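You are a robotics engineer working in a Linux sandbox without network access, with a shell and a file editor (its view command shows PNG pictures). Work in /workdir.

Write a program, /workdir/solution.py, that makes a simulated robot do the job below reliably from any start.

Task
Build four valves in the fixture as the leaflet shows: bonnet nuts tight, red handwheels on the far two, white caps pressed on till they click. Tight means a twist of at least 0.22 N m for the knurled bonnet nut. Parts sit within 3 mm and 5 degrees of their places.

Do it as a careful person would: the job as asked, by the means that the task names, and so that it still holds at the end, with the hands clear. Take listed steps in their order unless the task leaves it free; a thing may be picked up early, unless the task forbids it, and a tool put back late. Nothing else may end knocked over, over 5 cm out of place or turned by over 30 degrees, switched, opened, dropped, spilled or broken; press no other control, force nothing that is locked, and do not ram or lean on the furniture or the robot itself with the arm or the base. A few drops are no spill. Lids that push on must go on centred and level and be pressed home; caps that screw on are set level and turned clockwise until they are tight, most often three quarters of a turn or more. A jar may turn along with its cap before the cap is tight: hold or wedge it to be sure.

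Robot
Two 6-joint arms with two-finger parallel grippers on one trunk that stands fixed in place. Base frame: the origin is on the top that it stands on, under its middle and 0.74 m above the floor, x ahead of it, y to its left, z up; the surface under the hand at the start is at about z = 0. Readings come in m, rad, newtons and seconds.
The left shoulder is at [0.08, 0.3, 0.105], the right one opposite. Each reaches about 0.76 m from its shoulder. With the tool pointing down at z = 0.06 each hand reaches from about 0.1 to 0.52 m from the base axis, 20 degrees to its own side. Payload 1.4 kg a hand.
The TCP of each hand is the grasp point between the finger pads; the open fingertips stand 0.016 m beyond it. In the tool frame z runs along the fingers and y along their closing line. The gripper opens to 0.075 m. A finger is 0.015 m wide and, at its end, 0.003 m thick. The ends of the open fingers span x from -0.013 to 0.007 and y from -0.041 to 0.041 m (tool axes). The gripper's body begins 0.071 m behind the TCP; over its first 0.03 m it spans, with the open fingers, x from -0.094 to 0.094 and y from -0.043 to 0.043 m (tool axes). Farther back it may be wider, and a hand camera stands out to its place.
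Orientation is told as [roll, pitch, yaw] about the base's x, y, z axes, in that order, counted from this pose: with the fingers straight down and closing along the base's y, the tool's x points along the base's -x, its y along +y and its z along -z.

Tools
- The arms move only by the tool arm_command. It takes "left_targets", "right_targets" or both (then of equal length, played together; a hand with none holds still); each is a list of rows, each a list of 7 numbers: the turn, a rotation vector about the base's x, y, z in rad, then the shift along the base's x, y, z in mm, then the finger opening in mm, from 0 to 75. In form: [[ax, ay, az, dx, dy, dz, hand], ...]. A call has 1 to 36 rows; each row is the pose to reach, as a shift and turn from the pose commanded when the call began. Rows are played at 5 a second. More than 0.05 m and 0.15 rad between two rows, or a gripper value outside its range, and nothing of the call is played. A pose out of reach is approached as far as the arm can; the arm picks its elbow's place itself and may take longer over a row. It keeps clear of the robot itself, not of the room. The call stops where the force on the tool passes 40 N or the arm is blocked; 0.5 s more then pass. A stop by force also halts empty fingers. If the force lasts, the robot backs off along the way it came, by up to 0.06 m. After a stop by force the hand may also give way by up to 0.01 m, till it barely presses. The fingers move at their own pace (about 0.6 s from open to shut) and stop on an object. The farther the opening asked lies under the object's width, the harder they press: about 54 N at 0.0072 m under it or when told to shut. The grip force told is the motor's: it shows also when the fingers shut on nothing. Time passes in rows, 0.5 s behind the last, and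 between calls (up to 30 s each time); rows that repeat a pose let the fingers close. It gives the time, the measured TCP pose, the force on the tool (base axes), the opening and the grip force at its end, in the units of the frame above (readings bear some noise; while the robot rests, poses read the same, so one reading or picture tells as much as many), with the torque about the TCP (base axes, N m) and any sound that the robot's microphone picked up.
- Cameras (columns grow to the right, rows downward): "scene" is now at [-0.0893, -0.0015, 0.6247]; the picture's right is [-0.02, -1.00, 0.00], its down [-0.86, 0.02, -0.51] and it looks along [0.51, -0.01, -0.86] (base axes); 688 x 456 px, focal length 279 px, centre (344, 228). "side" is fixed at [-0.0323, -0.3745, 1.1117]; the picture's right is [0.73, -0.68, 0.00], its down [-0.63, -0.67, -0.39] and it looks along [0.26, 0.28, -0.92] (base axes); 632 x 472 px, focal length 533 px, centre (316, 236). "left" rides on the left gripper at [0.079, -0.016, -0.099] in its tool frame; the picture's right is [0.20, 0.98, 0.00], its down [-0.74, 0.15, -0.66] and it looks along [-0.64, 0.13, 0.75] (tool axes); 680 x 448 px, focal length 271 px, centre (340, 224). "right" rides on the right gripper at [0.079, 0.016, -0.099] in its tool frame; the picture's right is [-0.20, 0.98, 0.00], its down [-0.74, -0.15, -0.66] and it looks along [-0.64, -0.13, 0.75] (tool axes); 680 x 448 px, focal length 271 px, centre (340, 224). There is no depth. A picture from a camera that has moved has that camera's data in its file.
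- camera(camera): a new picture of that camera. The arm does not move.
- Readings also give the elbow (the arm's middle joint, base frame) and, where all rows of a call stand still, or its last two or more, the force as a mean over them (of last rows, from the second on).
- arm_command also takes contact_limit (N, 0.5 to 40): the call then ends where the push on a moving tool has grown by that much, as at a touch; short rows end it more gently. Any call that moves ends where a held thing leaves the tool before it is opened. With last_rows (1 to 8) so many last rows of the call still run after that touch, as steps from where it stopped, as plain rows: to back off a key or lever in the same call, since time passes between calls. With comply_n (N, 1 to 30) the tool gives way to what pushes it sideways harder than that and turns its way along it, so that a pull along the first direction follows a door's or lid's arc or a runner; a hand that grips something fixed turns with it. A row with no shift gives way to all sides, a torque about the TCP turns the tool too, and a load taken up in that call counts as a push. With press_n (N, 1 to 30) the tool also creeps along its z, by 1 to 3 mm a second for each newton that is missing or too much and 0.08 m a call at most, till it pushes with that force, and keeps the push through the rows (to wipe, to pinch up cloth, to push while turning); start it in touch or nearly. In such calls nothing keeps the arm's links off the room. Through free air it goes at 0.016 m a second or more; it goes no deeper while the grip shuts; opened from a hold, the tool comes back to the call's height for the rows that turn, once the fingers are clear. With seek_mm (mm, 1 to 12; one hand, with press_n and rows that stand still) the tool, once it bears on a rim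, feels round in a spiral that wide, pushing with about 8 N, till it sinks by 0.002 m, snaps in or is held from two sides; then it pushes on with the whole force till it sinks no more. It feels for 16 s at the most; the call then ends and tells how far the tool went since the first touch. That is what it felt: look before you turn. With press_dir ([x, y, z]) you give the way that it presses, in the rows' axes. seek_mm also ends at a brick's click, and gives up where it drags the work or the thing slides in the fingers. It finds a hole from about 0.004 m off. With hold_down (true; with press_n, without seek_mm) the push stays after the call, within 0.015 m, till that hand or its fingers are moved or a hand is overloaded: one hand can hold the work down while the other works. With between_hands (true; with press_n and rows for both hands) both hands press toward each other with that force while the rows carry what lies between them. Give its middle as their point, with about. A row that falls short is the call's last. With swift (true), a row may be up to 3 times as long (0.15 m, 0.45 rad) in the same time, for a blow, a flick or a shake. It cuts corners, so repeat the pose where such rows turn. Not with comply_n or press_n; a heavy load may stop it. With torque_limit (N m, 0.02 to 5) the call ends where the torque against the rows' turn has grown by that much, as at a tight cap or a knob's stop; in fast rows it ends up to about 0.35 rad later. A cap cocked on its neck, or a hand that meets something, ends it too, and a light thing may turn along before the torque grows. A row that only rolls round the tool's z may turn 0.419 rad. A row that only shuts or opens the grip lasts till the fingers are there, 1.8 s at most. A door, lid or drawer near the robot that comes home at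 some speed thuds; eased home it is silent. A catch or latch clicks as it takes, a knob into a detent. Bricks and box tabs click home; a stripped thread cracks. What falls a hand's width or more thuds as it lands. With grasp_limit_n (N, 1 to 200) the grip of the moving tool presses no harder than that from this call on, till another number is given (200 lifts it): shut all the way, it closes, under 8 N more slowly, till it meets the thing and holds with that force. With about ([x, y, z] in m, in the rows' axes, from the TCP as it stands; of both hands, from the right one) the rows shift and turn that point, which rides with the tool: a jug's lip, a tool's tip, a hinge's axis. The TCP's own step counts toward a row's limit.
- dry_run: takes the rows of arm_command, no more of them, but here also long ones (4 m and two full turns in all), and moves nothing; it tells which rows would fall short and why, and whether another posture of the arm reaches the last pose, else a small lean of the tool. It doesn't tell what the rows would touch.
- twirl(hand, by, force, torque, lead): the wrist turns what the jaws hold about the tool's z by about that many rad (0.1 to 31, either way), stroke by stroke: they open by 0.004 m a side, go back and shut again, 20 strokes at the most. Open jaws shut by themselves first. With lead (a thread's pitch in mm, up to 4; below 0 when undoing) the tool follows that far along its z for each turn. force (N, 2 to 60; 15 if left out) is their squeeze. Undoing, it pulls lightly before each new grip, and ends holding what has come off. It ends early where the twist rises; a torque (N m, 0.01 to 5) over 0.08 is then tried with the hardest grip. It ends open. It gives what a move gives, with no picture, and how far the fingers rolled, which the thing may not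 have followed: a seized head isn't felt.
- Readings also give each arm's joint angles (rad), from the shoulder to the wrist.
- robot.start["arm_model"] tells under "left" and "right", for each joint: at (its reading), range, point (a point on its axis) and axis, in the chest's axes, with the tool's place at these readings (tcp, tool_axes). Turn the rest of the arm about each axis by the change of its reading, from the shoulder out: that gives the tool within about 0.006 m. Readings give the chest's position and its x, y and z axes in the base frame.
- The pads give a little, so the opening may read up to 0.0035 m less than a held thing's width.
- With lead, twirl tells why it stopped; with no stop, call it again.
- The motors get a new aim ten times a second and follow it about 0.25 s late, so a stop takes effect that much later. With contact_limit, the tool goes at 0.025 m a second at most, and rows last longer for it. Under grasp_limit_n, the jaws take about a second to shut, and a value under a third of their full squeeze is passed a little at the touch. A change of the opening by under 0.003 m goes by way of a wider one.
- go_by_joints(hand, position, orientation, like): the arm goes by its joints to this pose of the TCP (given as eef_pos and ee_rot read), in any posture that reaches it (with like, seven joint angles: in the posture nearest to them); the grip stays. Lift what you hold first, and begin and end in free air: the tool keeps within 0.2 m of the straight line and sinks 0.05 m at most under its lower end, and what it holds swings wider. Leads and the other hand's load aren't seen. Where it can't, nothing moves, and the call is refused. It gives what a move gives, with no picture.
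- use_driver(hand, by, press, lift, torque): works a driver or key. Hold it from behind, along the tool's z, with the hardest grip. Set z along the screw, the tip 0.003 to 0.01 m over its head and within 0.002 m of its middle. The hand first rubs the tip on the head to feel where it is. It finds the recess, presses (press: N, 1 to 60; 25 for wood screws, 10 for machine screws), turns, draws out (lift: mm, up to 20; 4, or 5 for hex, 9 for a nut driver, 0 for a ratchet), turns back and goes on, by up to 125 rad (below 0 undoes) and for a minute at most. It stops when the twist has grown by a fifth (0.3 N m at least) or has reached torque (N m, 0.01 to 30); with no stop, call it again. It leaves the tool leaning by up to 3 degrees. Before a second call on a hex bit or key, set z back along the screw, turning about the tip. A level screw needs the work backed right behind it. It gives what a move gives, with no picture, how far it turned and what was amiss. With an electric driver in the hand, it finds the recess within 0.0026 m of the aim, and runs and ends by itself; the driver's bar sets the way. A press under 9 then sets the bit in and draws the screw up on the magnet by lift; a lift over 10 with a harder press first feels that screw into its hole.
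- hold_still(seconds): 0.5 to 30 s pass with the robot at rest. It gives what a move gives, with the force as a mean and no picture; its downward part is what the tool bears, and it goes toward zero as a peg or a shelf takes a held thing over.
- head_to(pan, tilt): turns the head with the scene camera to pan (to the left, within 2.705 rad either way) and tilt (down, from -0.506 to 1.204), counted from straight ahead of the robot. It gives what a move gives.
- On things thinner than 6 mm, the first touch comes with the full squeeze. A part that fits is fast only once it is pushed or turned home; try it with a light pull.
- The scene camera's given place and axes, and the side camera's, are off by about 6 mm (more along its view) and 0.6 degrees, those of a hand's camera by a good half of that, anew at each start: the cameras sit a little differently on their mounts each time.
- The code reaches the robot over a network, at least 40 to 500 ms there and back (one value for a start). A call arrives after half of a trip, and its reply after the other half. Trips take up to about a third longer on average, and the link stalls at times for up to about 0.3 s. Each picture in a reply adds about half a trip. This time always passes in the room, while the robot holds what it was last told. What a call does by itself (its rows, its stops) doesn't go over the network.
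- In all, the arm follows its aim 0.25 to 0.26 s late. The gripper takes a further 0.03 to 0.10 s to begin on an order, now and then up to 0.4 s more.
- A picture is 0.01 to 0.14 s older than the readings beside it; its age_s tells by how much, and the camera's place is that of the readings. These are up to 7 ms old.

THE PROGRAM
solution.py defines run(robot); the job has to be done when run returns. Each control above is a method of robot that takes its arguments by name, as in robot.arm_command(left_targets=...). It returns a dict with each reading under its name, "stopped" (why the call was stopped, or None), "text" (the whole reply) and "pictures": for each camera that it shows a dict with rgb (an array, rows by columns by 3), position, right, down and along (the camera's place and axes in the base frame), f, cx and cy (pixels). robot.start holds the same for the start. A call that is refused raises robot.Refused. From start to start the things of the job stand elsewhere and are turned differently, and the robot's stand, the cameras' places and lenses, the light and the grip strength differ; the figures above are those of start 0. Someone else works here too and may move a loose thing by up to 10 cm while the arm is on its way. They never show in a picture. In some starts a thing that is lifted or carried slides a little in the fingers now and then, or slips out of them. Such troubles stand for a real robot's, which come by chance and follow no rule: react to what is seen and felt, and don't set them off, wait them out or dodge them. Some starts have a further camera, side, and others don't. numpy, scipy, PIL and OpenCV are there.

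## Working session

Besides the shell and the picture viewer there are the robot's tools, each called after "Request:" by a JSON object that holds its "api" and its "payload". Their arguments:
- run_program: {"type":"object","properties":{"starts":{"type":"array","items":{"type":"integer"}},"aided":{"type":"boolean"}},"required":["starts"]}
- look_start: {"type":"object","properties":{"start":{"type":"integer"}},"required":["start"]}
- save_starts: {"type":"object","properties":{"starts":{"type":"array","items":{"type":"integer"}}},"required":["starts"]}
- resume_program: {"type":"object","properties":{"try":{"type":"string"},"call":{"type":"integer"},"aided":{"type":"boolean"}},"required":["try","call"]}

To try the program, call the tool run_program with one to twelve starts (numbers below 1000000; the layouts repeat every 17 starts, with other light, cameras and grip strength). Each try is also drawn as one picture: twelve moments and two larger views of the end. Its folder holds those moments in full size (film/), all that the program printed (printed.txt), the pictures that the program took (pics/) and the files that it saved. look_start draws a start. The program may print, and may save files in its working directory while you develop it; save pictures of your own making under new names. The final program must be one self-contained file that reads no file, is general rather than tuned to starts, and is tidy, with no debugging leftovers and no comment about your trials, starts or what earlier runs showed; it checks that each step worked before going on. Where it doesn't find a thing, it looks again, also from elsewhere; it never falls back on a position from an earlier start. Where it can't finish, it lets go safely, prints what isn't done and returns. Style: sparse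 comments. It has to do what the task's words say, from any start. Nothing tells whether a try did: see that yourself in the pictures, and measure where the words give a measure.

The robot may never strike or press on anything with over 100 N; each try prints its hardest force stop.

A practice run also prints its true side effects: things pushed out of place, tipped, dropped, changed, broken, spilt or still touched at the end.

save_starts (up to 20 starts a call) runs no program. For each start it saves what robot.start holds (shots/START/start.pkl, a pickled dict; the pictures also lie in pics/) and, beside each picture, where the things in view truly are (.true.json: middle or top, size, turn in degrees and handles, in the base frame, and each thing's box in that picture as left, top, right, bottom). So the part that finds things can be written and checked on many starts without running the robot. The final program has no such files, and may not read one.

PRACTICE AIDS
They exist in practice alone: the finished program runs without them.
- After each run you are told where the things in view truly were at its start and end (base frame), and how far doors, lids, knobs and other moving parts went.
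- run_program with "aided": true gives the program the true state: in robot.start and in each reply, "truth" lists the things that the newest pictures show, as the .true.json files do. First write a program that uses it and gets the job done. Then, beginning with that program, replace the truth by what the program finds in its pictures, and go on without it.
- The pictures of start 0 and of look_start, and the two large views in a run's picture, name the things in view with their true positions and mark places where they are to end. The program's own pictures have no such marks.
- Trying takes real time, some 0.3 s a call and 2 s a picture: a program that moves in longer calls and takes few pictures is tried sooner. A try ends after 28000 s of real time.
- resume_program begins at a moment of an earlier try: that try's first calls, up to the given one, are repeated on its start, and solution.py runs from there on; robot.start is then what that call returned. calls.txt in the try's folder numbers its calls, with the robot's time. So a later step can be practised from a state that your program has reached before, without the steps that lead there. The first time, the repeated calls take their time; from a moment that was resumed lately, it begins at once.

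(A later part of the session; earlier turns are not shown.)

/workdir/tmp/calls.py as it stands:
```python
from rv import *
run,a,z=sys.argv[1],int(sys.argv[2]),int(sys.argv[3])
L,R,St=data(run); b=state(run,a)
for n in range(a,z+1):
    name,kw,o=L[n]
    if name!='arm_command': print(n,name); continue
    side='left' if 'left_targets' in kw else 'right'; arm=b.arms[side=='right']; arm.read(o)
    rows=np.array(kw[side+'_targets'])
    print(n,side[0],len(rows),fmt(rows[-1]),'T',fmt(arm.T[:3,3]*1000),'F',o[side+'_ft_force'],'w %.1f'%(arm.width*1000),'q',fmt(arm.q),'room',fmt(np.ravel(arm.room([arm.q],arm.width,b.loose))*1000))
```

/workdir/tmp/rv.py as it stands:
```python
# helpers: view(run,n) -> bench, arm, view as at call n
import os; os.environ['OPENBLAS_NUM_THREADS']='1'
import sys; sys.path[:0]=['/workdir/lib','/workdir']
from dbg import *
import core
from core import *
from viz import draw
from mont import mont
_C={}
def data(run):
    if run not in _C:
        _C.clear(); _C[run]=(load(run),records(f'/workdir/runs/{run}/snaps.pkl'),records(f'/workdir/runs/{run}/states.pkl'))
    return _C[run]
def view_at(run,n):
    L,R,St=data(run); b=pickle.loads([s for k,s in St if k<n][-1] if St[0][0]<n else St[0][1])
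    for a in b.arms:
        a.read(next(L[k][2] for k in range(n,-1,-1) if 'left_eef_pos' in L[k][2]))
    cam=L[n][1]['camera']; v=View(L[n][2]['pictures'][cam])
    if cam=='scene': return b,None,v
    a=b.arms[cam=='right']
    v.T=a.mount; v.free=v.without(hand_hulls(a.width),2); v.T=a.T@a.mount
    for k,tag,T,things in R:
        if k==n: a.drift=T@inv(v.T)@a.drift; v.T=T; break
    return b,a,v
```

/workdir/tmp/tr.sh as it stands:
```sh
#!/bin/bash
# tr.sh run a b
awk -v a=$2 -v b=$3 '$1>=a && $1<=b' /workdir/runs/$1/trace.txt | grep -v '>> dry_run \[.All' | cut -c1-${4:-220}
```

Request:
{"api": "run_program", "payload": {"starts": [39,56,30,31,47,48,23,25,29,32,27,20], "aided": true}}

```text
start 39: the program ran to its end; ended at 1576 s after 1090 calls; force stops 0; side effects: none; picture: runs/022_start39/film.png
truly, at the start (base frame, m): nickel-plated valve body middle [0.264, 0.354, 0.025], turned -84.0 degrees; valve spindle middle [0.181, 0.229, 0.032], turned -88.0 degrees; red handwheel middle [0.244, -0.108, 0.007], turned 160.0 degrees; nickel-plated valve body middle [0.143, 0.133, 0.025], turned 83.0 degrees; valve spindle middle [0.587, 0.223, 0.032], turned 61.0 degrees; red handwheel middle [0.488, -0.317, 0.007], turned 162.0 degrees; nickel-plated valve body middle [0.176, -0.195, 0.025], turned 152.0 degrees; valve spindle middle [0.417, 0.218, 0.032], turned -92.0 degrees; blue handwheel middle [0.362, -0.385, 0.007], turned 150.0 degrees; nickel-plated valve body middle [0.273, -0.218, 0.025], turned 73.0 degrees; valve spindle middle [0.419, 0.264, 0.032], turned 113.0 degrees; blue handwheel middle [0.414, -0.144, 0.007], turned 140.0 degrees; knurled bonnet nut middle [0.18, -0.036, 0.009], turned -115.0 degrees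; white spindle cap middle [0.441, 0.112, 0.007], turned -101.0 degrees; knurled bonnet nut middle [0.14, -0.107, 0.009], turned 66.0 degrees; white spindle cap middle [0.483, 0.068, 0.007], turned 54.0 degrees
truly, at the end (base frame, m): nickel-plated valve body middle [0.262, 0.105, 0.039], turned -91.0 degrees; valve spindle middle [0.274, 0.105, 0.075], turned -149.0 degrees; red handwheel middle [0.37, -0.007, 0.09], turned 114.0 degrees; nickel-plated valve body middle [0.358, 0.105, 0.039], turned -91.0 degrees; valve spindle middle [0.37, -0.006, 0.075], turned 13.0 degrees; red handwheel middle [0.369, 0.105, 0.09], turned 176.0 degrees; nickel-plated valve body middle [0.358, -0.005, 0.039], turned -91.0 degrees; valve spindle middle [0.369, 0.105, 0.075], turned -64.0 degrees; blue handwheel middle [0.274, -0.006, 0.09], turned 180.0 degrees; nickel-plated valve body middle [0.262, -0.005, 0.039], turned -91.0 degrees; valve spindle middle [0.274, -0.005, 0.075], turned 54.0 degrees; blue handwheel middle [0.273, 0.105, 0.09], turned 170.0 degrees; knurled bonnet nut middle [0.37, 0.105, 0.066], turned 1.0 degrees; white spindle cap middle [0.274, -0.005, 0.104], turned -131.0 degrees; knurled bonnet nut middle [0.274, 0.105, 0.066], turned -72.0 degrees; white spindle cap middle [0.369, 0.105, 0.104], turned 84.0 degrees
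the body slipped out of the fingers; trying again
the nut does not go into its seat; trying again
body: done
spindle: done
nut: done
red wheel: done
blue wheel: done
cap: done

start 56: the program ran to its end; ended at 1293 s after 798 calls; force stops 0; side effects: none; picture: runs/022_start56/film.png
truly, at the start (base frame, m): nickel-plated valve body middle [0.264, 0.354, 0.025], turned -84.0 degrees; valve spindle middle [0.181, 0.229, 0.032], turned -88.0 degrees; red handwheel middle [0.244, -0.108, 0.007], turned 160.0 degrees; nickel-plated valve body middle [0.143, 0.133, 0.025], turned 83.0 degrees; valve spindle middle [0.587, 0.223, 0.032], turned 61.0 degrees; red handwheel middle [0.488, -0.317, 0.007], turned 162.0 degrees; nickel-plated valve body middle [0.176, -0.195, 0.025], turned 152.0 degrees; valve spindle middle [0.417, 0.218, 0.032], turned -92.0 degrees; blue handwheel middle [0.362, -0.385, 0.007], turned 150.0 degrees; nickel-plated valve body middle [0.273, -0.218, 0.025], turned 73.0 degrees; valve spindle middle [0.419, 0.264, 0.032], turned 113.0 degrees; blue handwheel middle [0.414, -0.144, 0.007], turned 140.0 degrees; knurled bonnet nut middle [0.18, -0.036, 0.009], turned -115.0 degrees; white spindle cap middle [0.441, 0.112, 0.007], turned -101.0 degrees; knurled bonnet nut middle [0.14, -0.107, 0.009], turned 66.0 degrees; white spindle cap middle [0.483, 0.068, 0.007], turned 54.0 degrees
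truly, at the end (base frame, m): nickel-plated valve body middle [0.262, 0.105, 0.039], turned -91.0 degrees; valve spindle middle [0.274, 0.105, 0.075], turned -164.0 degrees; red handwheel middle [0.369, -0.006, 0.09], turned 116.0 degrees; nickel-plated valve body middle [0.358, 0.105, 0.039], turned -91.0 degrees; valve spindle middle [0.37, -0.006, 0.075], turned 12.0 degrees; red handwheel middle [0.369, 0.105, 0.09], turned 177.0 degrees; nickel-plated valve body middle [0.358, -0.005, 0.039], turned -91.0 degrees; valve spindle middle [0.369, 0.105, 0.075], turned -63.0 degrees; blue handwheel middle [0.273, -0.005, 0.09], turned -179.0 degrees; nickel-plated valve body middle [0.262, -0.005, 0.039], turned -92.0 degrees; valve spindle middle [0.273, -0.005, 0.075], turned 50.0 degrees; blue handwheel middle [0.274, 0.105, 0.09], turned 170.0 degrees; knurled bonnet nut middle [0.37, 0.105, 0.066], turned 5.0 degrees; white spindle cap middle [0.273, -0.005, 0.104], turned -116.0 degrees; knurled bonnet nut middle [0.274, 0.105, 0.066], turned -72.0 degrees; white spindle cap middle [0.369, 0.105, 0.104], turned 100.0 degrees
body: done
spindle: done
nut: done
red wheel: done
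blue wheel: done
cap: done

start 30: the program ran to its end; ended at 1471 s after 939 calls; force stops 0; side effects: none; picture: runs/022_start30/film.png
truly, at the start (base frame, m): nickel-plated valve body middle [0.49, 0.286, 0.025], turned 19.0 degrees; valve spindle middle [0.413, 0.127, 0.032], turned -65.0 degrees; red handwheel middle [0.336, -0.177, 0.007], turned -176.0 degrees; nickel-plated valve body middle [0.237, 0.319, 0.025], turned -24.0 degrees; valve spindle middle [0.176, 0.411, 0.032], turned 60.0 degrees; red handwheel middle [0.168, -0.343, 0.007], turned 89.0 degrees; nickel-plated valve body middle [0.11, 0.03, 0.025], turned -29.0 degrees; valve spindle middle [0.191, 0.137, 0.032], turned -172.0 degrees; blue handwheel middle [0.346, -0.386, 0.007], turned 166.0 degrees; nickel-plated valve body middle [0.181, -0.256, 0.025], turned -49.0 degrees; valve spindle middle [0.41, 0.449, 0.032], turned 109.0 degrees; blue handwheel middle [0.485, -0.129, 0.007], turned -91.0 degrees; knurled bonnet nut middle [0.145, -0.067, 0.009], turned -61.0 degrees; white spindle cap middle [0.484, 0.4, 0.007], turned 102.0 degrees; knurled bonnet nut middle [0.17, -0.148, 0.009], turned 120.0 degrees; white spindle cap middle [0.526, 0.126, 0.007], turned 50.0 degrees
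truly, at the end (base frame, m): nickel-plated valve body middle [0.262, -0.005, 0.039], turned -91.0 degrees; red handwheel middle [0.37, -0.004, 0.09], turned -144.0 degrees; nickel-plated valve body middle [0.262, 0.105, 0.039], turned -91.0 degrees; valve spindle middle [0.274, 0.105, 0.075], turned -76.0 degrees; red handwheel middle [0.369, 0.105, 0.09], turned 119.0 degrees; nickel-plated valve body middle [0.358, -0.005, 0.039], turned -91.0 degrees; valve spindle middle [0.274, -0.005, 0.075], turned -144.0 degrees; blue handwheel middle [0.274, -0.005, 0.09], turned -149.0 degrees; nickel-plated valve body middle [0.358, 0.105, 0.039], turned -91.0 degrees; valve spindle middle [0.37, 0.104, 0.075], turned 48.0 degrees; blue handwheel middle [0.274, 0.105, 0.09], turned -76.0 degrees; knurled bonnet nut middle [0.274, 0.105, 0.066], turned 136.0 degrees; white spindle cap middle [0.274, 0.105, 0.104], turned 56.0 degrees; knurled bonnet nut middle [0.37, 0.105, 0.066], turned -31.0 degrees; white spindle cap middle [0.371, -0.005, 0.104], turned 35.0 degrees; knurled bonnet nut middle [0.274, -0.005, 0.066], turned 160.0 degrees
the red wheel is not between the fingers; trying again
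the way is out of reach; trying again
body: done
spindle: done
nut: done
red wheel: done
blue wheel: done
cap: done

start 31: the program ran to its end; ended at 1973 s after 1292 calls; force stops 0; side effects: none; picture: runs/022_start31/film.png
truly, at the start (base frame, m): nickel-plated valve body middle [0.248, 0.48, 0.025], turned -34.0 degrees; valve spindle middle [0.521, 0.445, 0.032], turned 1.0 degrees; red handwheel middle [0.571, -0.087, 0.007], turned -126.0 degrees; nickel-plated valve body middle [0.183, 0.268, 0.025], turned 176.0 degrees; valve spindle middle [0.428, 0.265, 0.032], turned -4.0 degrees; red handwheel middle [0.354, -0.26, 0.007], turned -34.0 degrees; nickel-plated valve body middle [0.513, 0.151, 0.025], turned 70.0 degrees; valve spindle middle [0.163, 0.153, 0.032], turned -74.0 degrees; blue handwheel middle [0.413, -0.382, 0.007], turned 170.0 degrees; nickel-plated valve body middle [0.245, -0.167, 0.025], turned 175.0 degrees; valve spindle middle [0.324, 0.547, 0.032], turned 9.0 degrees; blue handwheel middle [0.426, -0.077, 0.007], turned -89.0 degrees; knurled bonnet nut middle [0.498, -0.007, 0.009], turned 38.0 degrees; white spindle cap middle [0.515, 0.269, 0.007], turned 131.0 degrees; knurled bonnet nut middle [0.162, -0.042, 0.009], turned -68.0 degrees; white spindle cap middle [0.411, 0.523, 0.007], turned -92.0 degrees
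truly, at the end (base frame, m): nickel-plated valve body middle [0.262, 0.155, 0.039], turned -92.0 degrees; valve spindle middle [0.37, 0.155, 0.075], turned -36.0 degrees; red handwheel middle [0.37, 0.156, 0.09], turned 10.0 degrees; nickel-plated valve body middle [0.358, 0.045, 0.039], turned -91.0 degrees; valve spindle middle [0.273, 0.044, 0.075], turned -50.0 degrees; red handwheel middle [0.369, 0.044, 0.09], turned 11.0 degrees; nickel-plated valve body middle [0.262, 0.045, 0.039], turned -91.0 degrees; valve spindle middle [0.275, 0.155, 0.075], turned -75.0 degrees; blue handwheel middle [0.273, 0.044, 0.09], turned -129.0 degrees; nickel-plated valve body middle [0.358, 0.155, 0.039], turned -91.0 degrees; valve spindle middle [0.37, 0.044, 0.075], turned -59.0 degrees; blue handwheel middle [0.275, 0.155, 0.09], turned -73.0 degrees; knurled bonnet nut middle [0.274, 0.155, 0.066], turned -126.0 degrees; white spindle cap middle [0.275, 0.155, 0.104], turned 101.0 degrees; knurled bonnet nut middle [0.37, 0.155, 0.066], turned -158.0 degrees; white spindle cap middle [0.37, 0.155, 0.104], turned -136.0 degrees
the body does not go into its seat; trying again
the nut does not go into its seat; trying again
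the nut does not go into its seat; trying again
the nut does not go into its seat; trying again
body: done
spindle: done
nut: done
red wheel: done
blue wheel: done
cap: done

start 47: the program ran to its end; ended at 1638 s after 922 calls; force stops 0; side effects: none; picture: runs/022_start47/film.png
truly, at the start (base frame, m): nickel-plated valve body middle [0.49, 0.286, 0.025], turned 19.0 degrees; valve spindle middle [0.413, 0.127, 0.032], turned -65.0 degrees; red handwheel middle [0.336, -0.177, 0.007], turned -176.0 degrees; nickel-plated valve body middle [0.237, 0.319, 0.025], turned -24.0 degrees; valve spindle middle [0.176, 0.411, 0.032], turned 60.0 degrees; red handwheel middle [0.168, -0.343, 0.007], turned 89.0 degrees; nickel-plated valve body middle [0.11, 0.03, 0.025], turned -29.0 degrees; valve spindle middle [0.191, 0.137, 0.032], turned -172.0 degrees; blue handwheel middle [0.346, -0.386, 0.007], turned 166.0 degrees; nickel-plated valve body middle [0.181, -0.256, 0.025], turned -49.0 degrees; valve spindle middle [0.41, 0.449, 0.032], turned 109.0 degrees; blue handwheel middle [0.485, -0.129, 0.007], turned -91.0 degrees; knurled bonnet nut middle [0.145, -0.067, 0.009], turned -61.0 degrees; knurled bonnet nut middle [0.17, -0.148, 0.009], turned 120.0 degrees; white spindle cap middle [0.526, 0.126, 0.007], turned 50.0 degrees; knurled bonnet nut middle [0.282, -0.237, 0.009], turned -1.0 degrees
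truly, at the end (base frame, m): nickel-plated valve body middle [0.262, -0.005, 0.039], turned -91.0 degrees; valve spindle middle [0.37, -0.005, 0.075], turned -101.0 degrees; red handwheel middle [0.37, -0.005, 0.09], turned -162.0 degrees; nickel-plated valve body middle [0.262, 0.105, 0.039], turned -91.0 degrees; valve spindle middle [0.274, 0.106, 0.075], turned -81.0 degrees; red handwheel middle [0.37, 0.106, 0.09], turned 149.0 degrees; nickel-plated valve body middle [0.358, -0.005, 0.039], turned -91.0 degrees; valve spindle middle [0.274, -0.006, 0.075], turned -146.0 degrees; blue handwheel middle [0.273, -0.006, 0.09], turned -149.0 degrees; nickel-plated valve body middle [0.358, 0.105, 0.039], turned -91.0 degrees; valve spindle middle [0.37, 0.106, 0.075], turned 53.0 degrees; blue handwheel middle [0.274, 0.105, 0.09], turned -76.0 degrees; knurled bonnet nut middle [0.274, 0.105, 0.066], turned 131.0 degrees; white spindle cap middle [0.274, 0.106, 0.104], turned 57.0 degrees; knurled bonnet nut middle [0.37, 0.105, 0.066], turned -32.0 degrees; white spindle cap middle [0.37, -0.005, 0.104], turned 35.0 degrees
the body slipped out of the fingers; trying again
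the part is not where it was seen; trying again
the nut slipped out of the fingers; trying again
the way is out of reach; trying again
body: done
spindle: done
nut: done
red wheel: done
blue wheel: done
cap: done

start 48: the program ran to its end; ended at 1549 s after 984 calls; force stops 0; side effects: none; picture: runs/022_start48/film.png
truly, at the start (base frame, m): nickel-plated valve body middle [0.248, 0.48, 0.025], turned -34.0 degrees; valve spindle middle [0.521, 0.445, 0.032], turned 1.0 degrees; red handwheel middle [0.571, -0.087, 0.007], turned -126.0 degrees; nickel-plated valve body middle [0.183, 0.268, 0.025], turned 176.0 degrees; valve spindle middle [0.428, 0.265, 0.032], turned -4.0 degrees; red handwheel middle [0.354, -0.26, 0.007], turned -34.0 degrees; nickel-plated valve body middle [0.513, 0.151, 0.025], turned 70.0 degrees; valve spindle middle [0.163, 0.153, 0.032], turned -74.0 degrees; blue handwheel middle [0.413, -0.382, 0.007], turned 170.0 degrees; nickel-plated valve body middle [0.245, -0.167, 0.025], turned 175.0 degrees; valve spindle middle [0.324, 0.547, 0.032], turned 9.0 degrees; blue handwheel middle [0.426, -0.077, 0.007], turned -89.0 degrees; knurled bonnet nut middle [0.498, -0.007, 0.009], turned 38.0 degrees; white spindle cap middle [0.515, 0.269, 0.007], turned 131.0 degrees; knurled bonnet nut middle [0.162, -0.042, 0.009], turned -68.0 degrees; white spindle cap middle [0.411, 0.523, 0.007], turned -92.0 degrees
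truly, at the end (base frame, m): nickel-plated valve body middle [0.262, 0.155, 0.039], turned -92.0 degrees; valve spindle middle [0.37, 0.155, 0.075], turned -58.0 degrees; red handwheel middle [0.37, 0.156, 0.09], turned -6.0 degrees; nickel-plated valve body middle [0.358, 0.045, 0.039], turned -92.0 degrees; valve spindle middle [0.369, 0.045, 0.075], turned 69.0 degrees; red handwheel middle [0.369, 0.045, 0.09], turned 11.0 degrees; nickel-plated valve body middle [0.262, 0.045, 0.039], turned -91.0 degrees; valve spindle middle [0.273, 0.155, 0.075], turned -84.0 degrees; blue handwheel middle [0.274, 0.044, 0.09], turned -130.0 degrees; nickel-plated valve body middle [0.358, 0.155, 0.039], turned -91.0 degrees; valve spindle middle [0.274, 0.044, 0.075], turned -56.0 degrees; blue handwheel middle [0.273, 0.156, 0.09], turned -73.0 degrees; knurled bonnet nut middle [0.37, 0.155, 0.066], turned -130.0 degrees; white spindle cap middle [0.273, 0.155, 0.104], turned 100.0 degrees; knurled bonnet nut middle [0.274, 0.155, 0.066], turned 168.0 degrees; white spindle cap middle [0.37, 0.155, 0.104], turned -137.0 degrees
the body does not go into its seat; trying again
body: done
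spindle: done
nut: done
red wheel: done
blue wheel: done
cap: done

start 23: the program ran to its end; ended at 1558 s after 776 calls; force stops 0; side effects: none; picture: runs/022_start23/film.png
truly, at the start (base frame, m): nickel-plated valve body middle [0.246, 0.432, 0.025], turned -155.0 degrees; valve spindle middle [0.227, 0.164, 0.032], turned -36.0 degrees; red handwheel middle [0.386, -0.119, 0.007], turned -114.0 degrees; nickel-plated valve body middle [0.548, 0.313, 0.025], turned 110.0 degrees; valve spindle middle [0.431, 0.479, 0.032], turned -94.0 degrees; red handwheel middle [0.363, -0.218, 0.007], turned -78.0 degrees; nickel-plated valve body middle [0.22, -0.141, 0.025], turned 101.0 degrees; valve spindle middle [0.446, 0.29, 0.032], turned 0.0 degrees; blue handwheel middle [0.627, -0.369, 0.007], turned 31.0 degrees; nickel-plated valve body middle [0.125, 0.06, 0.025], turned 5.0 degrees; valve spindle middle [0.263, 0.216, 0.032], turned 82.0 degrees; blue handwheel middle [0.464, -0.201, 0.007], turned -68.0 degrees; knurled bonnet nut middle [0.512, -0.131, 0.009], turned 19.0 degrees; white spindle cap middle [0.451, 0.332, 0.007], turned -149.0 degrees; knurled bonnet nut middle [0.478, 0.096, 0.009], turned 15.0 degrees; white spindle cap middle [0.517, 0.212, 0.007], turned -6.0 degrees
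truly, at the end (base frame, m): nickel-plated valve body middle [0.262, 0.105, 0.039], turned -91.0 degrees; valve spindle middle [0.37, -0.005, 0.075], turned -14.0 degrees; red handwheel middle [0.37, 0.105, 0.09], turned -114.0 degrees; nickel-plated valve body middle [0.358, 0.105, 0.039], turned -92.0 degrees; valve spindle middle [0.274, 0.105, 0.075], turned -171.0 degrees; red handwheel middle [0.37, -0.005, 0.09], turned -33.0 degrees; nickel-plated valve body middle [0.358, -0.005, 0.039], turned -91.0 degrees; valve spindle middle [0.274, -0.006, 0.075], turned -1.0 degrees; blue handwheel middle [0.274, 0.105, 0.09], turned 76.0 degrees; nickel-plated valve body middle [0.262, -0.005, 0.039], turned -91.0 degrees; valve spindle middle [0.37, 0.105, 0.075], turned 79.0 degrees; blue handwheel middle [0.273, -0.006, 0.09], turned -54.0 degrees; knurled bonnet nut middle [0.37, -0.006, 0.066], turned -179.0 degrees; white spindle cap middle [0.274, 0.105, 0.104], turned -179.0 degrees; knurled bonnet nut middle [0.274, 0.105, 0.066], turned -169.0 degrees; white spindle cap middle [0.37, 0.105, 0.104], turned -37.0 degrees
body: done
spindle: done
nut: done
red wheel: done
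blue wheel: done
cap: done

start 25: the program ran to its end; ended at 1813 s after 985 calls; force stops 0; side effects: none; picture: runs/022_start25/film.png
truly, at the start (base frame, m): nickel-plated valve body middle [0.14, 0.43, 0.025], turned 28.0 degrees; valve spindle middle [0.502, 0.334, 0.032], turned 140.0 degrees; red handwheel middle [0.444, 0.016, 0.007], turned 13.0 degrees; nickel-plated valve body middle [0.17, 0.313, 0.025], turned -166.0 degrees; valve spindle middle [0.49, 0.45, 0.032], turned -157.0 degrees; red handwheel middle [0.384, -0.28, 0.007], turned -134.0 degrees; nickel-plated valve body middle [0.219, -0.218, 0.025], turned 147.0 degrees; valve spindle middle [0.457, 0.148, 0.032], turned 56.0 degrees; blue handwheel middle [0.567, -0.317, 0.007], turned 140.0 degrees; nickel-plated valve body middle [0.18, -0.046, 0.025], turned -69.0 degrees; valve spindle middle [0.455, 0.199, 0.032], turned -119.0 degrees; blue handwheel middle [0.512, -0.066, 0.007], turned -50.0 degrees; knurled bonnet nut middle [0.129, 0.124, 0.009], turned -5.0 degrees; white spindle cap middle [0.189, 0.239, 0.007], turned -7.0 degrees; knurled bonnet nut middle [0.599, -0.134, 0.009], turned -125.0 degrees; white spindle cap middle [0.52, 0.179, 0.007], turned 17.0 degrees
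truly, at the end (base frame, m): nickel-plated valve body middle [0.358, 0.095, 0.039], turned -91.0 degrees; red handwheel middle [0.37, 0.205, 0.09], turned 12.0 degrees; nickel-plated valve body middle [0.358, 0.205, 0.039], turned -91.0 degrees; valve spindle middle [0.274, 0.095, 0.075], turned 150.0 degrees; red handwheel middle [0.369, 0.095, 0.09], turned -89.0 degrees; nickel-plated valve body middle [0.262, 0.205, 0.039], turned -92.0 degrees; valve spindle middle [0.371, 0.205, 0.075], turned 109.0 degrees; blue handwheel middle [0.273, 0.095, 0.09], turned -178.0 degrees; nickel-plated valve body middle [0.262, 0.095, 0.039], turned -92.0 degrees; valve spindle middle [0.369, 0.095, 0.075], turned -171.0 degrees; blue handwheel middle [0.274, 0.205, 0.09], turned 86.0 degrees; knurled bonnet nut middle [0.37, 0.205, 0.066], turned 160.0 degrees; white spindle cap middle [0.369, 0.095, 0.104], turned 52.0 degrees; knurled bonnet nut middle [0.37, 0.095, 0.066], turned 68.0 degrees; white spindle cap middle [0.274, 0.095, 0.104], turned 47.0 degrees; knurled bonnet nut middle [0.274, 0.205, 0.066], turned -67.0 degrees
the nut does not go into its seat; trying again
body: done
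spindle: done
nut: done
red wheel: done
blue wheel: done
cap: done

start 29: the program ran to its end; ended at 1353 s after 827 calls; force stops 0; side effects: none; picture: runs/022_start29/film.png
truly, at the start (base frame, m): nickel-plated valve body middle [0.151, 0.237, 0.025], turned 105.0 degrees; valve spindle middle [0.461, 0.261, 0.032], turned -18.0 degrees; red handwheel middle [0.417, -0.085, 0.007], turned 97.0 degrees; nickel-plated valve body middle [0.127, 0.05, 0.025], turned -130.0 degrees; valve spindle middle [0.269, 0.333, 0.032], turned 20.0 degrees; red handwheel middle [0.462, -0.221, 0.007], turned 101.0 degrees; nickel-plated valve body middle [0.295, -0.15, 0.025], turned -55.0 degrees; valve spindle middle [0.303, 0.249, 0.032], turned -91.0 degrees; blue handwheel middle [0.41, -0.42, 0.007], turned -170.0 degrees; nickel-plated valve body middle [0.18, -0.341, 0.025], turned -48.0 degrees; valve spindle middle [0.571, 0.279, 0.032], turned -119.0 degrees; blue handwheel middle [0.197, -0.219, 0.007], turned 144.0 degrees; knurled bonnet nut middle [0.13, -0.081, 0.009], turned 106.0 degrees; white spindle cap middle [0.463, 0.115, 0.007], turned 147.0 degrees; knurled bonnet nut middle [0.506, -0.003, 0.009], turned 161.0 degrees; white spindle cap middle [0.453, 0.06, 0.007], turned 99.0 degrees
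truly, at the end (base frame, m): nickel-plated valve body middle [0.358, 0.105, 0.039], turned -92.0 degrees; valve spindle middle [0.274, -0.005, 0.075], turned -20.0 degrees; red handwheel middle [0.37, 0.104, 0.09], turned 82.0 degrees; nickel-plated valve body middle [0.262, 0.105, 0.039], turned -91.0 degrees; valve spindle middle [0.274, 0.104, 0.075], turned -43.0 degrees; red handwheel middle [0.369, -0.006, 0.09], turned 131.0 degrees; nickel-plated valve body middle [0.262, -0.005, 0.039], turned -91.0 degrees; valve spindle middle [0.37, 0.104, 0.075], turned -126.0 degrees; blue handwheel middle [0.273, -0.006, 0.09], turned -125.0 degrees; nickel-plated valve body middle [0.358, -0.006, 0.039], turned -91.0 degrees; valve spindle middle [0.369, -0.006, 0.075], turned -137.0 degrees; blue handwheel middle [0.273, 0.104, 0.09], turned -127.0 degrees; knurled bonnet nut middle [0.274, 0.105, 0.066], turned -48.0 degrees; white spindle cap middle [0.37, 0.104, 0.104], turned 161.0 degrees; knurled bonnet nut middle [0.37, 0.104, 0.066], turned -52.0 degrees; white spindle cap middle [0.369, -0.006, 0.104], turned 129.0 degrees
body: done
spindle: done
nut: done
red wheel: done
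blue wheel: done
cap: done

start 32: the program ran to its end; ended at 1633 s after 836 calls; force stops 0; side effects: none; picture: runs/022_start32/film.png
truly, at the start (base frame, m): nickel-plated valve body middle [0.244, 0.163, 0.025], turned -112.0 degrees; valve spindle middle [0.138, -0.031, 0.032], turned 166.0 degrees; red handwheel middle [0.45, -0.297, 0.007], turned -68.0 degrees; nickel-plated valve body middle [0.15, -0.174, 0.025], turned 82.0 degrees; valve spindle middle [0.201, -0.062, 0.032], turned 4.0 degrees; red handwheel middle [0.087, -0.488, 0.007], turned -117.0 degrees; nickel-plated valve body middle [0.386, -0.527, 0.025], turned -9.0 degrees; valve spindle middle [0.2, 0.046, 0.032], turned -7.0 degrees; blue handwheel middle [0.281, -0.506, 0.007], turned -107.0 degrees; nickel-plated valve body middle [0.638, -0.516, 0.025], turned 40.0 degrees; valve spindle middle [0.257, 0.062, 0.032], turned -26.0 degrees; blue handwheel middle [0.488, -0.371, 0.007], turned 97.0 degrees; knurled bonnet nut middle [0.373, -0.303, 0.009], turned -169.0 degrees; white spindle cap middle [0.223, 0.002, 0.007], turned 174.0 degrees; knurled bonnet nut middle [0.16, -0.259, 0.009], turned 177.0 degrees; white spindle cap middle [0.423, 0.271, 0.007], turned 175.0 degrees
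truly, at the end (base frame, m): nickel-plated valve body middle [0.262, -0.095, 0.039], turned -91.0 degrees; valve spindle middle [0.274, -0.206, 0.075], turned 141.0 degrees; red handwheel middle [0.369, -0.096, 0.09], turned -23.0 degrees; nickel-plated valve body middle [0.358, -0.095, 0.039], turned -91.0 degrees; valve spindle middle [0.37, -0.096, 0.075], turned 6.0 degrees; red handwheel middle [0.369, -0.204, 0.09], turned -72.0 degrees; nickel-plated valve body middle [0.358, -0.205, 0.039], turned -91.0 degrees; valve spindle middle [0.37, -0.204, 0.075], turned -100.0 degrees; blue handwheel middle [0.273, -0.206, 0.09], turned -77.0 degrees; nickel-plated valve body middle [0.262, -0.205, 0.039], turned -92.0 degrees; valve spindle middle [0.274, -0.096, 0.075], turned -13.0 degrees; blue handwheel middle [0.273, -0.096, 0.09], turned 126.0 degrees; knurled bonnet nut middle [0.37, -0.205, 0.066], turned -38.0 degrees; white spindle cap middle [0.274, -0.206, 0.104], turned 114.0 degrees; knurled bonnet nut middle [0.37, -0.095, 0.066], turned 67.0 degrees; white spindle cap middle [0.274, -0.096, 0.104], turned 99.0 degrees
the cap is not between the fingers; trying again
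body: done
spindle: done
nut: done
red wheel: done
blue wheel: done
cap: done

start 27: the program ran to its end; ended at 905 s after 548 calls; force stops 0; side effects: none; picture: runs/022_start27/film.png
truly, at the start (base frame, m): nickel-plated valve body middle [0.153, 0.04, 0.025], turned 96.0 degrees; valve spindle middle [0.401, 0.153, 0.032], turned 66.0 degrees; red handwheel middle [0.405, -0.41, 0.007], turned 153.0 degrees; nickel-plated valve body middle [0.491, 0.072, 0.025], turned -35.0 degrees; valve spindle middle [0.506, -0.248, 0.032], turned -91.0 degrees; red handwheel middle [0.378, -0.684, 0.007], turned -124.0 degrees; nickel-plated valve body middle [0.155, -0.418, 0.025], turned 45.0 degrees; valve spindle middle [0.229, 0.191, 0.032], turned -97.0 degrees; blue handwheel middle [0.477, -0.68, 0.007], turned -104.0 degrees; nickel-plated valve body middle [0.127, -0.532, 0.025], turned -33.0 degrees; valve spindle middle [0.033, -0.14, 0.015], turned 6.0 degrees; blue handwheel middle [0.38, -0.504, 0.007], turned -131.0 degrees; knurled bonnet nut middle [0.175, -0.123, 0.009], turned -135.0 degrees; white spindle cap middle [0.258, -0.071, 0.007], turned -173.0 degrees; knurled bonnet nut middle [0.506, -0.319, 0.009], turned 120.0 degrees; white spindle cap middle [0.495, -0.129, 0.007], turned -98.0 degrees
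truly, at the end (base frame, m): nickel-plated valve body middle [0.261, -0.305, 0.039], turned -89.0 degrees; valve spindle middle [0.368, -0.304, 0.075], turned 7.0 degrees; red handwheel middle [0.405, -0.41, 0.007], turned 153.0 degrees; nickel-plated valve body middle [0.357, -0.195, 0.039], turned -90.0 degrees; valve spindle middle [0.273, -0.305, 0.075], turned -92.0 degrees; red handwheel middle [0.378, -0.684, 0.007], turned -124.0 degrees; nickel-plated valve body middle [0.261, -0.196, 0.039], turned -90.0 degrees; valve spindle middle [0.272, -0.196, 0.075], turned -141.0 degrees; blue handwheel middle [0.477, -0.68, 0.007], turned -104.0 degrees; nickel-plated valve body middle [0.357, -0.304, 0.039], turned -90.0 degrees; valve spindle middle [0.045, -0.195, 0.015], turned 6.0 degrees; blue handwheel middle [0.38, -0.504, 0.007], turned -131.0 degrees; knurled bonnet nut middle [0.175, -0.123, 0.009], turned -135.0 degrees; white spindle cap middle [0.258, -0.071, 0.007], turned -173.0 degrees; knurled bonnet nut middle [0.506, -0.319, 0.009], turned 120.0 degrees; white spindle cap middle [0.495, -0.129, 0.007], turned -98.0 degrees
the body slipped out of the fingers; trying again
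the hand is blocked; trying again
the hand is blocked; trying again
no way to get at the spindle; trying again
giving up: not every spindle could be found and fitted
body: done
spindle: NOT DONE at far left
nut: NOT DONE at far left, far right, near left, near right
red wheel: NOT DONE at far left, far right
blue wheel: NOT DONE at near left, near right
cap: NOT DONE at far left, far right, near left, near right

start 20: the program ran to its end; ended at 1664 s after 891 calls; force stops 0; side effects: none; picture: runs/022_start20/film.png
truly, at the start (base frame, m): nickel-plated valve body middle [0.169, 0.116, 0.025], turned -71.0 degrees; valve spindle middle [0.213, 0.204, 0.032], turned -11.0 degrees; red handwheel middle [0.465, 0.005, 0.007], turned 54.0 degrees; nickel-plated valve body middle [0.481, 0.335, 0.025], turned -169.0 degrees; red handwheel middle [0.308, -0.329, 0.007], turned -5.0 degrees; nickel-plated valve body middle [0.306, -0.161, 0.025], turned -15.0 degrees; valve spindle middle [0.136, 0.178, 0.015], turned -115.0 degrees; blue handwheel middle [0.437, -0.351, 0.007], turned -51.0 degrees; nickel-plated valve body middle [0.156, -0.005, 0.025], turned 163.0 degrees; valve spindle middle [0.434, 0.206, 0.032], turned 106.0 degrees; blue handwheel middle [0.414, -0.226, 0.007], turned -36.0 degrees; knurled bonnet nut middle [0.513, -0.156, 0.009], turned -9.0 degrees; white spindle cap middle [0.469, 0.445, 0.007], turned -37.0 degrees; knurled bonnet nut middle [0.152, -0.173, 0.009], turned 154.0 degrees; white spindle cap middle [0.437, 0.096, 0.007], turned 164.0 degrees; knurled bonnet nut middle [0.301, -0.252, 0.009], turned -98.0 degrees
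truly, at the end (base frame, m): nickel-plated valve body middle [0.262, 0.105, 0.039], turned -91.0 degrees; valve spindle middle [0.273, 0.105, 0.075], turned 11.0 degrees; red handwheel middle [0.37, 0.105, 0.09], turned 53.0 degrees; nickel-plated valve body middle [0.262, -0.005, 0.039], turned -92.0 degrees; red handwheel middle [0.369, -0.006, 0.09], turned 55.0 degrees; nickel-plated valve body middle [0.358, -0.005, 0.039], turned -91.0 degrees; valve spindle middle [0.369, -0.006, 0.075], turned -152.0 degrees; blue handwheel middle [0.273, 0.105, 0.09], turned -5.0 degrees; nickel-plated valve body middle [0.358, 0.105, 0.039], turned -91.0 degrees; valve spindle middle [0.37, 0.105, 0.075], turned 90.0 degrees; blue handwheel middle [0.274, -0.006, 0.09], turned -35.0 degrees; knurled bonnet nut middle [0.37, -0.005, 0.066], turned -163.0 degrees; white spindle cap middle [0.273, 0.105, 0.104], turned -98.0 degrees; knurled bonnet nut middle [0.274, 0.105, 0.066], turned -27.0 degrees; white spindle cap middle [0.369, -0.006, 0.104], turned 104.0 degrees; knurled bonnet nut middle [0.274, -0.005, 0.066], turned -175.0 degrees
the hand is blocked; trying again
the nut is not between the fingers; trying again
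body: done
spindle: done
nut: done
red wheel: done
blue wheel: done
cap: done
```

```bash
cd /workdir; grep -E "FETCH|FASTEN|PUSH|SLID|TROUBLE|GIVING UP|SEARCH|plan|>>" runs/022_start27/trace.txt | awk '/spindle/{f=1} f' | cut -c1-200 | head -70; grep -B8 -A3 "TROUBLE" runs/022_start20/trace.txt | cut -c1-200 | head -30;  grep -B8 -A6 "out of reach" runs/022_start30/trace.txt | cut -c1-200 | head -30
```

```text
280 FETCH right spindle [505.4 -248.0 31.9]
284 plan 3 [272.8 -303.2 43.3] lean 0.20 0.19 tilt 0.08 0.00
292    >> dry_run ['every row is in reach']
303 FETCH right spindle [232.7 192.7 33.0]
307 plan 2 [273.4 -193.2 43.3] lean 0.29 0.29 tilt 0.23 0.00
317    >> dry_run ['every row is in reach']
335 FETCH right spindle [404.3 152.9 32.7]
338 plan None [160.0 0.0 0.0] lean 0.47 0.47 tilt 0.23 0.00
348    >> dry_run ['every row is in reach']
356 FETCH right spindle [158.4 -0.3 32.0]
360 plan 1 [368.8 -303.8 43.3] lean 0.20 0.20 tilt 0.20 0.00
384 FETCH right spindle [32.8 -136.4 16.0]
386    >> dry_run ["right hand would fall short: row 35 (row 35: the arm would meet the robot's body; short by 0.021 m and 0.0 rad; no clear posture reaches the last pose from here; it does with the t
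386 TROUBLE no way to get at the spindle
393 FETCH left spindle [32.8 -136.4 16.0]
394 PUSH
396    >> dry_run ['every row is in reach']
399    >> dry_run ['every row is in reach']
405    >> dry_run ['every row is in reach']
410 FETCH SEARCH spindle [array([ 0.045, -0.192,  0.015])]
417 FETCH SEARCH spindle [array([ 0.045, -0.192,  0.015])]
446 FETCH SEARCH spindle [array([ 0.045, -0.191,  0.015])]
480 FETCH SEARCH spindle [array([ 0.045, -0.191,  0.015])]
486 FETCH SEARCH spindle [array([ 0.045, -0.191,  0.015])]
517 FETCH SEARCH spindle [array([ 0.045, -0.191,  0.015])]
548 GIVING UP not every spindle could be found and fitted
173 plan 2 [277.1 96.6 43.3] lean 0.20 0.20 tilt 0.13 0.00
176 close look [-0.21 0.53 -0.63] -0.74 0.80
179 grip 11.90 [0.03 0.49 -0.52] [0.48 -0.41 0.89 -0.56 0.16 0.77]
180 held [0.29 1.55 -0.06] -0.32 0.01 0.82
182    >> dry_run ['every row is in reach']
184 sight [0.61 1.77 -0.28]
184 hold 0.33 0.48  [0.06 -0.08 -0.04] [0.00 0.00 -0.00]
184 mounted body 2 [-0.76 -0.95 0.02] 0.00 0.48 130
187 TROUBLE the hand is blocked
190    >> dry_run ['every row is in reach']
192 hold 0.04 0.31  [0.32 -0.15 0.17] [0.00 0.00 -0.00]
194 sink 31.64 [0.40 0.19 0.61] [0.4 2.0 3.9] [-0.17 0.50 -0.00]
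--
316 sight [-0.06 -0.25 0.03]
316 mounted spindle 1 [-0.05 -0.05 -1.17] 0.00 0.79 103
316 FETCH left nut [156.6 -181.6 8.8]
318    >> dry_run ['every row is in reach']
320 hover nut True nut [156.6 -181.6 8.8] [0.01 0.28 -0.48] 1.10 tilt 0.03
321    >> dry_run ['every row is in reach']
322 plan 2 [277.1 96.6 63.0] lean 0.20 0.19 tilt 0.03 0.00
325 close look [5.2 -3.9 1.1] 0.38 0.03
325 TROUBLE the nut is not between the fingers
328    >> dry_run ['every row is in reach']
333 FETCH left nut [230.1 -201.8 9.1]
336 hover nut True nut [230.1 -201.8 9.1] [-0.40 0.32 0.02] 1.19 tilt 0.10
733 plan 0 [368.5 108.7 83.2] lean 0.38 0.38 tilt 0.09 0.00
736 close look [0.29 -0.26 0.12] 0.62 0.85
738 grip 44.00 [0.43 1.19 0.00] [-0.48 -0.24 0.88 -0.29 0.35 1.86]
740 held [-0.51 0.33 -0.24] -3.21 0.15 0.40
742    >> dry_run ['every row is in reach']
746 sight [0.98 -0.78 0.60]
746 hold 0.41 0.44  [-0.01 -0.01 -0.00] [0.00 -0.00 -0.00]
746 mounted spindle 0 [-0.25 -0.96 -0.03] 0.00 0.74 46
746 TROUBLE the way is out of reach
749    >> dry_run ['every row is in reach']
752 hold 0.42 0.45  [0.02 -0.08 0.04] [0.00 0.00 -0.00]
754 sink 10.17 [0.04 -0.93 -2.49] [-0.20 0.20 2.20] [-0.20 -0.50 -0.00]
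755 sink 10.24 [-0.54 -0.03 0.07] [0.8 2.1 5.6] [-0.20 -0.50 -0.00]
757 FETCH left red wheel [120.5 -0.2 7.0]
758    >> dry_run ['every row is in reach']
```

```bash
cd /workdir; grep -B12 -A3 "is blocked" runs/022_start27/trace.txt | cut -c1-200; tmp/tr.sh 022_start27 384 410 400; cd tmp; python3 calls.py 022_start20 183 189 | cut -c1-220; cd ..; for r in 017_start10 019_start44; do grep -E "FETCH|PUSH|TROUBLE|plan|>>" runs/$r/trace.txt | grep -A22 -m1 "spindle \[3[0-9]\.. -1" | cut -c1-200; done
```

```text
165 sink 7.25 [1.9 0.7 -6.9] [2.40 0.70 -0.30] [-0.50 -0.19 -0.00]
166 sink 6.75 [0.01 0.31 -0.50] [2.9 1.5 6.9] [-0.50 -0.19 -0.00]
166 sunk [-0.06 0.38 -1.22] [-0.07 0.07 -0.72]
170 sight [-0.17 0.94 -0.45]
170 mounted body 2 [-0.43 1.58 -2.83] 0.00 0.65 166
170 FETCH SEARCH body []
177 FETCH SEARCH body []
206 FETCH left body [536.7 61.6 25.5]
209 hover body True body [536.7 61.6 25.5] [5.9 0.1 -2.3] 0.87 tilt 45.32
211 hover body True body [542.5 61.7 23.2] [4.3 -6.7 -0.8] 0.71 tilt 46.31
212 plan None [156.2 26.6 24.9] lean 0.56 0.16 tilt 46.31 35.48
214 close look [-0.97 1.68 0.16] 0.57 0.54
216 TROUBLE the hand is blocked
222 FETCH left body [541.1 56.6 20.6]
224 hover body True body [541.1 56.6 20.6] [1.7 3.8 1.7] 0.81 tilt 46.51
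226 hover body True body [542.9 60.4 22.3] [3.4 -10.3 -1.0] 0.71 tilt 46.02
227 plan None [156.2 26.6 24.9] lean 0.56 0.15 tilt 46.02 35.41
229 close look [0.31 -2.73 -0.87] -1.47 0.51
230 TROUBLE the hand is blocked
237 FETCH left body [540.2 49.1 20.5]
239 hover body True body [540.2 49.1 20.5] [0.5 0.8 3.4] 0.80 tilt 46.10
240 plan None [156.2 26.6 25.2] lean 0.56 0.16 tilt 46.10 35.84
384 sight [0.45 -0.76 -0.24]
384 mounted spindle 1 [0.09 0.41 -1.44] 0.00 0.65 87
384 FETCH right spindle [32.8 -136.4 16.0]
386    >> dry_run ["right hand would fall short: row 35 (row 35: the arm would meet the robot's body; short by 0.021 m and 0.0 rad; no clear posture reaches the last pose from here; it does with the tool turned by [-0.209, 0.14, -0.017] rad about the base axes)"]
386 TROUBLE no way to get at the spindle
393 FETCH left spindle [32.8 -136.4 16.0]
394 PUSH
396    >> dry_run ['every row is in reach']
398 hover spindle True spindle [32.8 -136.4 16.0] [-0.28 -0.37 -1.68] 0.93 tilt 78.45
399    >> dry_run ['every row is in reach']
405    >> dry_run ['every row is in reach']
410 FETCH SEARCH spindle [array([ 0.045, -0.192,  0.015])]
183 l 22 [-0.1 0.0 -2.1 81.6 -251.9 49.3 0.0] T [273.5 114.4 120.2] F [-1.3, 3.5, -2.0] w 6.8 q [-0.70 0.07 0.19 -0.37 0.02 -0.13] room [39.9 103.7 136.1]
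184 camera
185 l 4 [-0.0 0.0 -0.0 -0.7 -17.1 -9.5 0.0] T [272.0 111.1 116.2] F [-3.2, 9.8, -0.4] w 6.8 q [-0.74 0.10 0.17 -0.36 0.07 -0.11] room [35.7 99.6 138.2]
186 l 1 [0.0 -0.0 0.0 0.5 -15.9 -3.4 0.0] T [271.7 107.7 116.3] F [-0.8, 10.3, 2.5] w 6.8 q [-0.77 0.14 0.13 -0.32 0.11 -0.08] room [35.7 99.7 144.2]
187 l 1 [0.0 -0.0 0.0 0.6 -14.9 -3.7 0.0] T [272.6 103.6 116.1] F [-0.7, 11.4, 4.9] w 6.8 q [-0.79 0.18 0.09 -0.29 0.14 -0.06] room [35.4 99.5 150.7]
188 l 2 [0.2 -0.0 0.0 -1.4 52.4 12.0 0.0] T [274.0 106.8 116.8] F [-0.4, 1.6, -0.7] w 6.8 q [-0.79 0.18 0.09 -0.28 0.15 -0.06] room [36.1 100.2 151.0]
189 l 2 [-0.0 0.0 0.0 0.4 0.2 19.9 0.0] T [274.4 104.9 135.5] F [-1.5, 2.8, -3.7] w 6.8 q [-0.79 0.18 0.01 -0.21 0.15 -0.06] room [54.7 118.8 161.8]
267 FETCH right spindle [32.2 -136.6 14.4]
267 PUSH
268    >> dry_run ['every row is in reach']
271    >> dry_run ['every row is in reach']
281 FETCH left spindle [90.0 -138.2 14.5]
283    >> dry_run ['every row is in reach']
286    >> dry_run ['every row is in reach']
287 plan None [360.0 242.2 0.6] lean 0.29 -0.83 tilt 76.91 3.97
294    >> dry_run ['every row is in reach']
300 FETCH left spindle [358.9 241.0 32.0]
303 plan None [240.0 20.0 0.0] lean 0.20 0.20 tilt 0.09 0.00
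307 TROUBLE the fingers did not close on the spindle
313 FETCH left spindle [360.0 243.3 32.0]
316 plan None [240.0 20.0 0.0] lean 0.20 0.20 tilt 0.15 0.00
320 TROUBLE the fingers did not close on the spindle
326 FETCH left spindle [360.0 243.7 32.0]
329 plan None [240.0 20.0 0.0] lean 0.20 0.20 tilt 0.27 0.00
342 FETCH right spindle [239.2 19.8 32.0]
346 plan 0 [368.3 -190.6 43.3] lean 0.20 0.19 tilt 0.26 0.00
363 FETCH right nut [506.6 -312.4 8.6]
366 plan 3 [273.2 -301.4 63.0] lean 0.20 0.20 tilt 0.05 0.00
419    >> arm_command ['stopped in row 11 (right hand): the torque grew by the amount asked; the commanded pose is now the measured one']
430 FETCH right nut [171.4 -120.7 8.7]
265 FETCH right spindle [36.1 -138.5 14.8]
266    >> dry_run ["right hand would fall short: row 24 (row 24: the arm would meet the robot's body; short by 0.019 m and 0.0 rad; no clear posture reaches the last pose from here; it does with the t
266 TROUBLE no way to get at the spindle
273 FETCH left spindle [36.1 -138.5 14.8]
274 PUSH
275    >> dry_run ['every row is in reach']
278    >> dry_run ['every row is in reach']
289    >> dry_run ['every row is in reach']
291 FETCH right spindle [106.6 -140.4 15.0]
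293    >> dry_run ['every row is in reach']
297    >> dry_run ['every row is in reach']
298 plan None [160.0 0.0 0.0] lean -0.38 0.83 tilt 78.71 0.00
307    >> dry_run ['every row is in reach']
314 FETCH right spindle [159.6 -1.6 32.0]
315    >> dry_run ['every row is in reach']
319 plan 0 [372.1 -197.4 43.3] lean 0.20 0.20 tilt 0.23 0.00
342 FETCH right nut [508.5 -324.1 8.5]
345 plan 3 [275.3 -306.7 63.0] lean 0.20 0.19 tilt 0.02 0.00
352    >> dry_run ['every row is in reach']
369    >> dry_run ['every row is in reach']
397    >> arm_command ['stopped in row 16 (right hand): the torque grew by the amount asked; the commanded pose is now the measured one']
411 FETCH right nut [179.1 -124.2 8.2]
412    >> dry_run ['every row is in reach']
```

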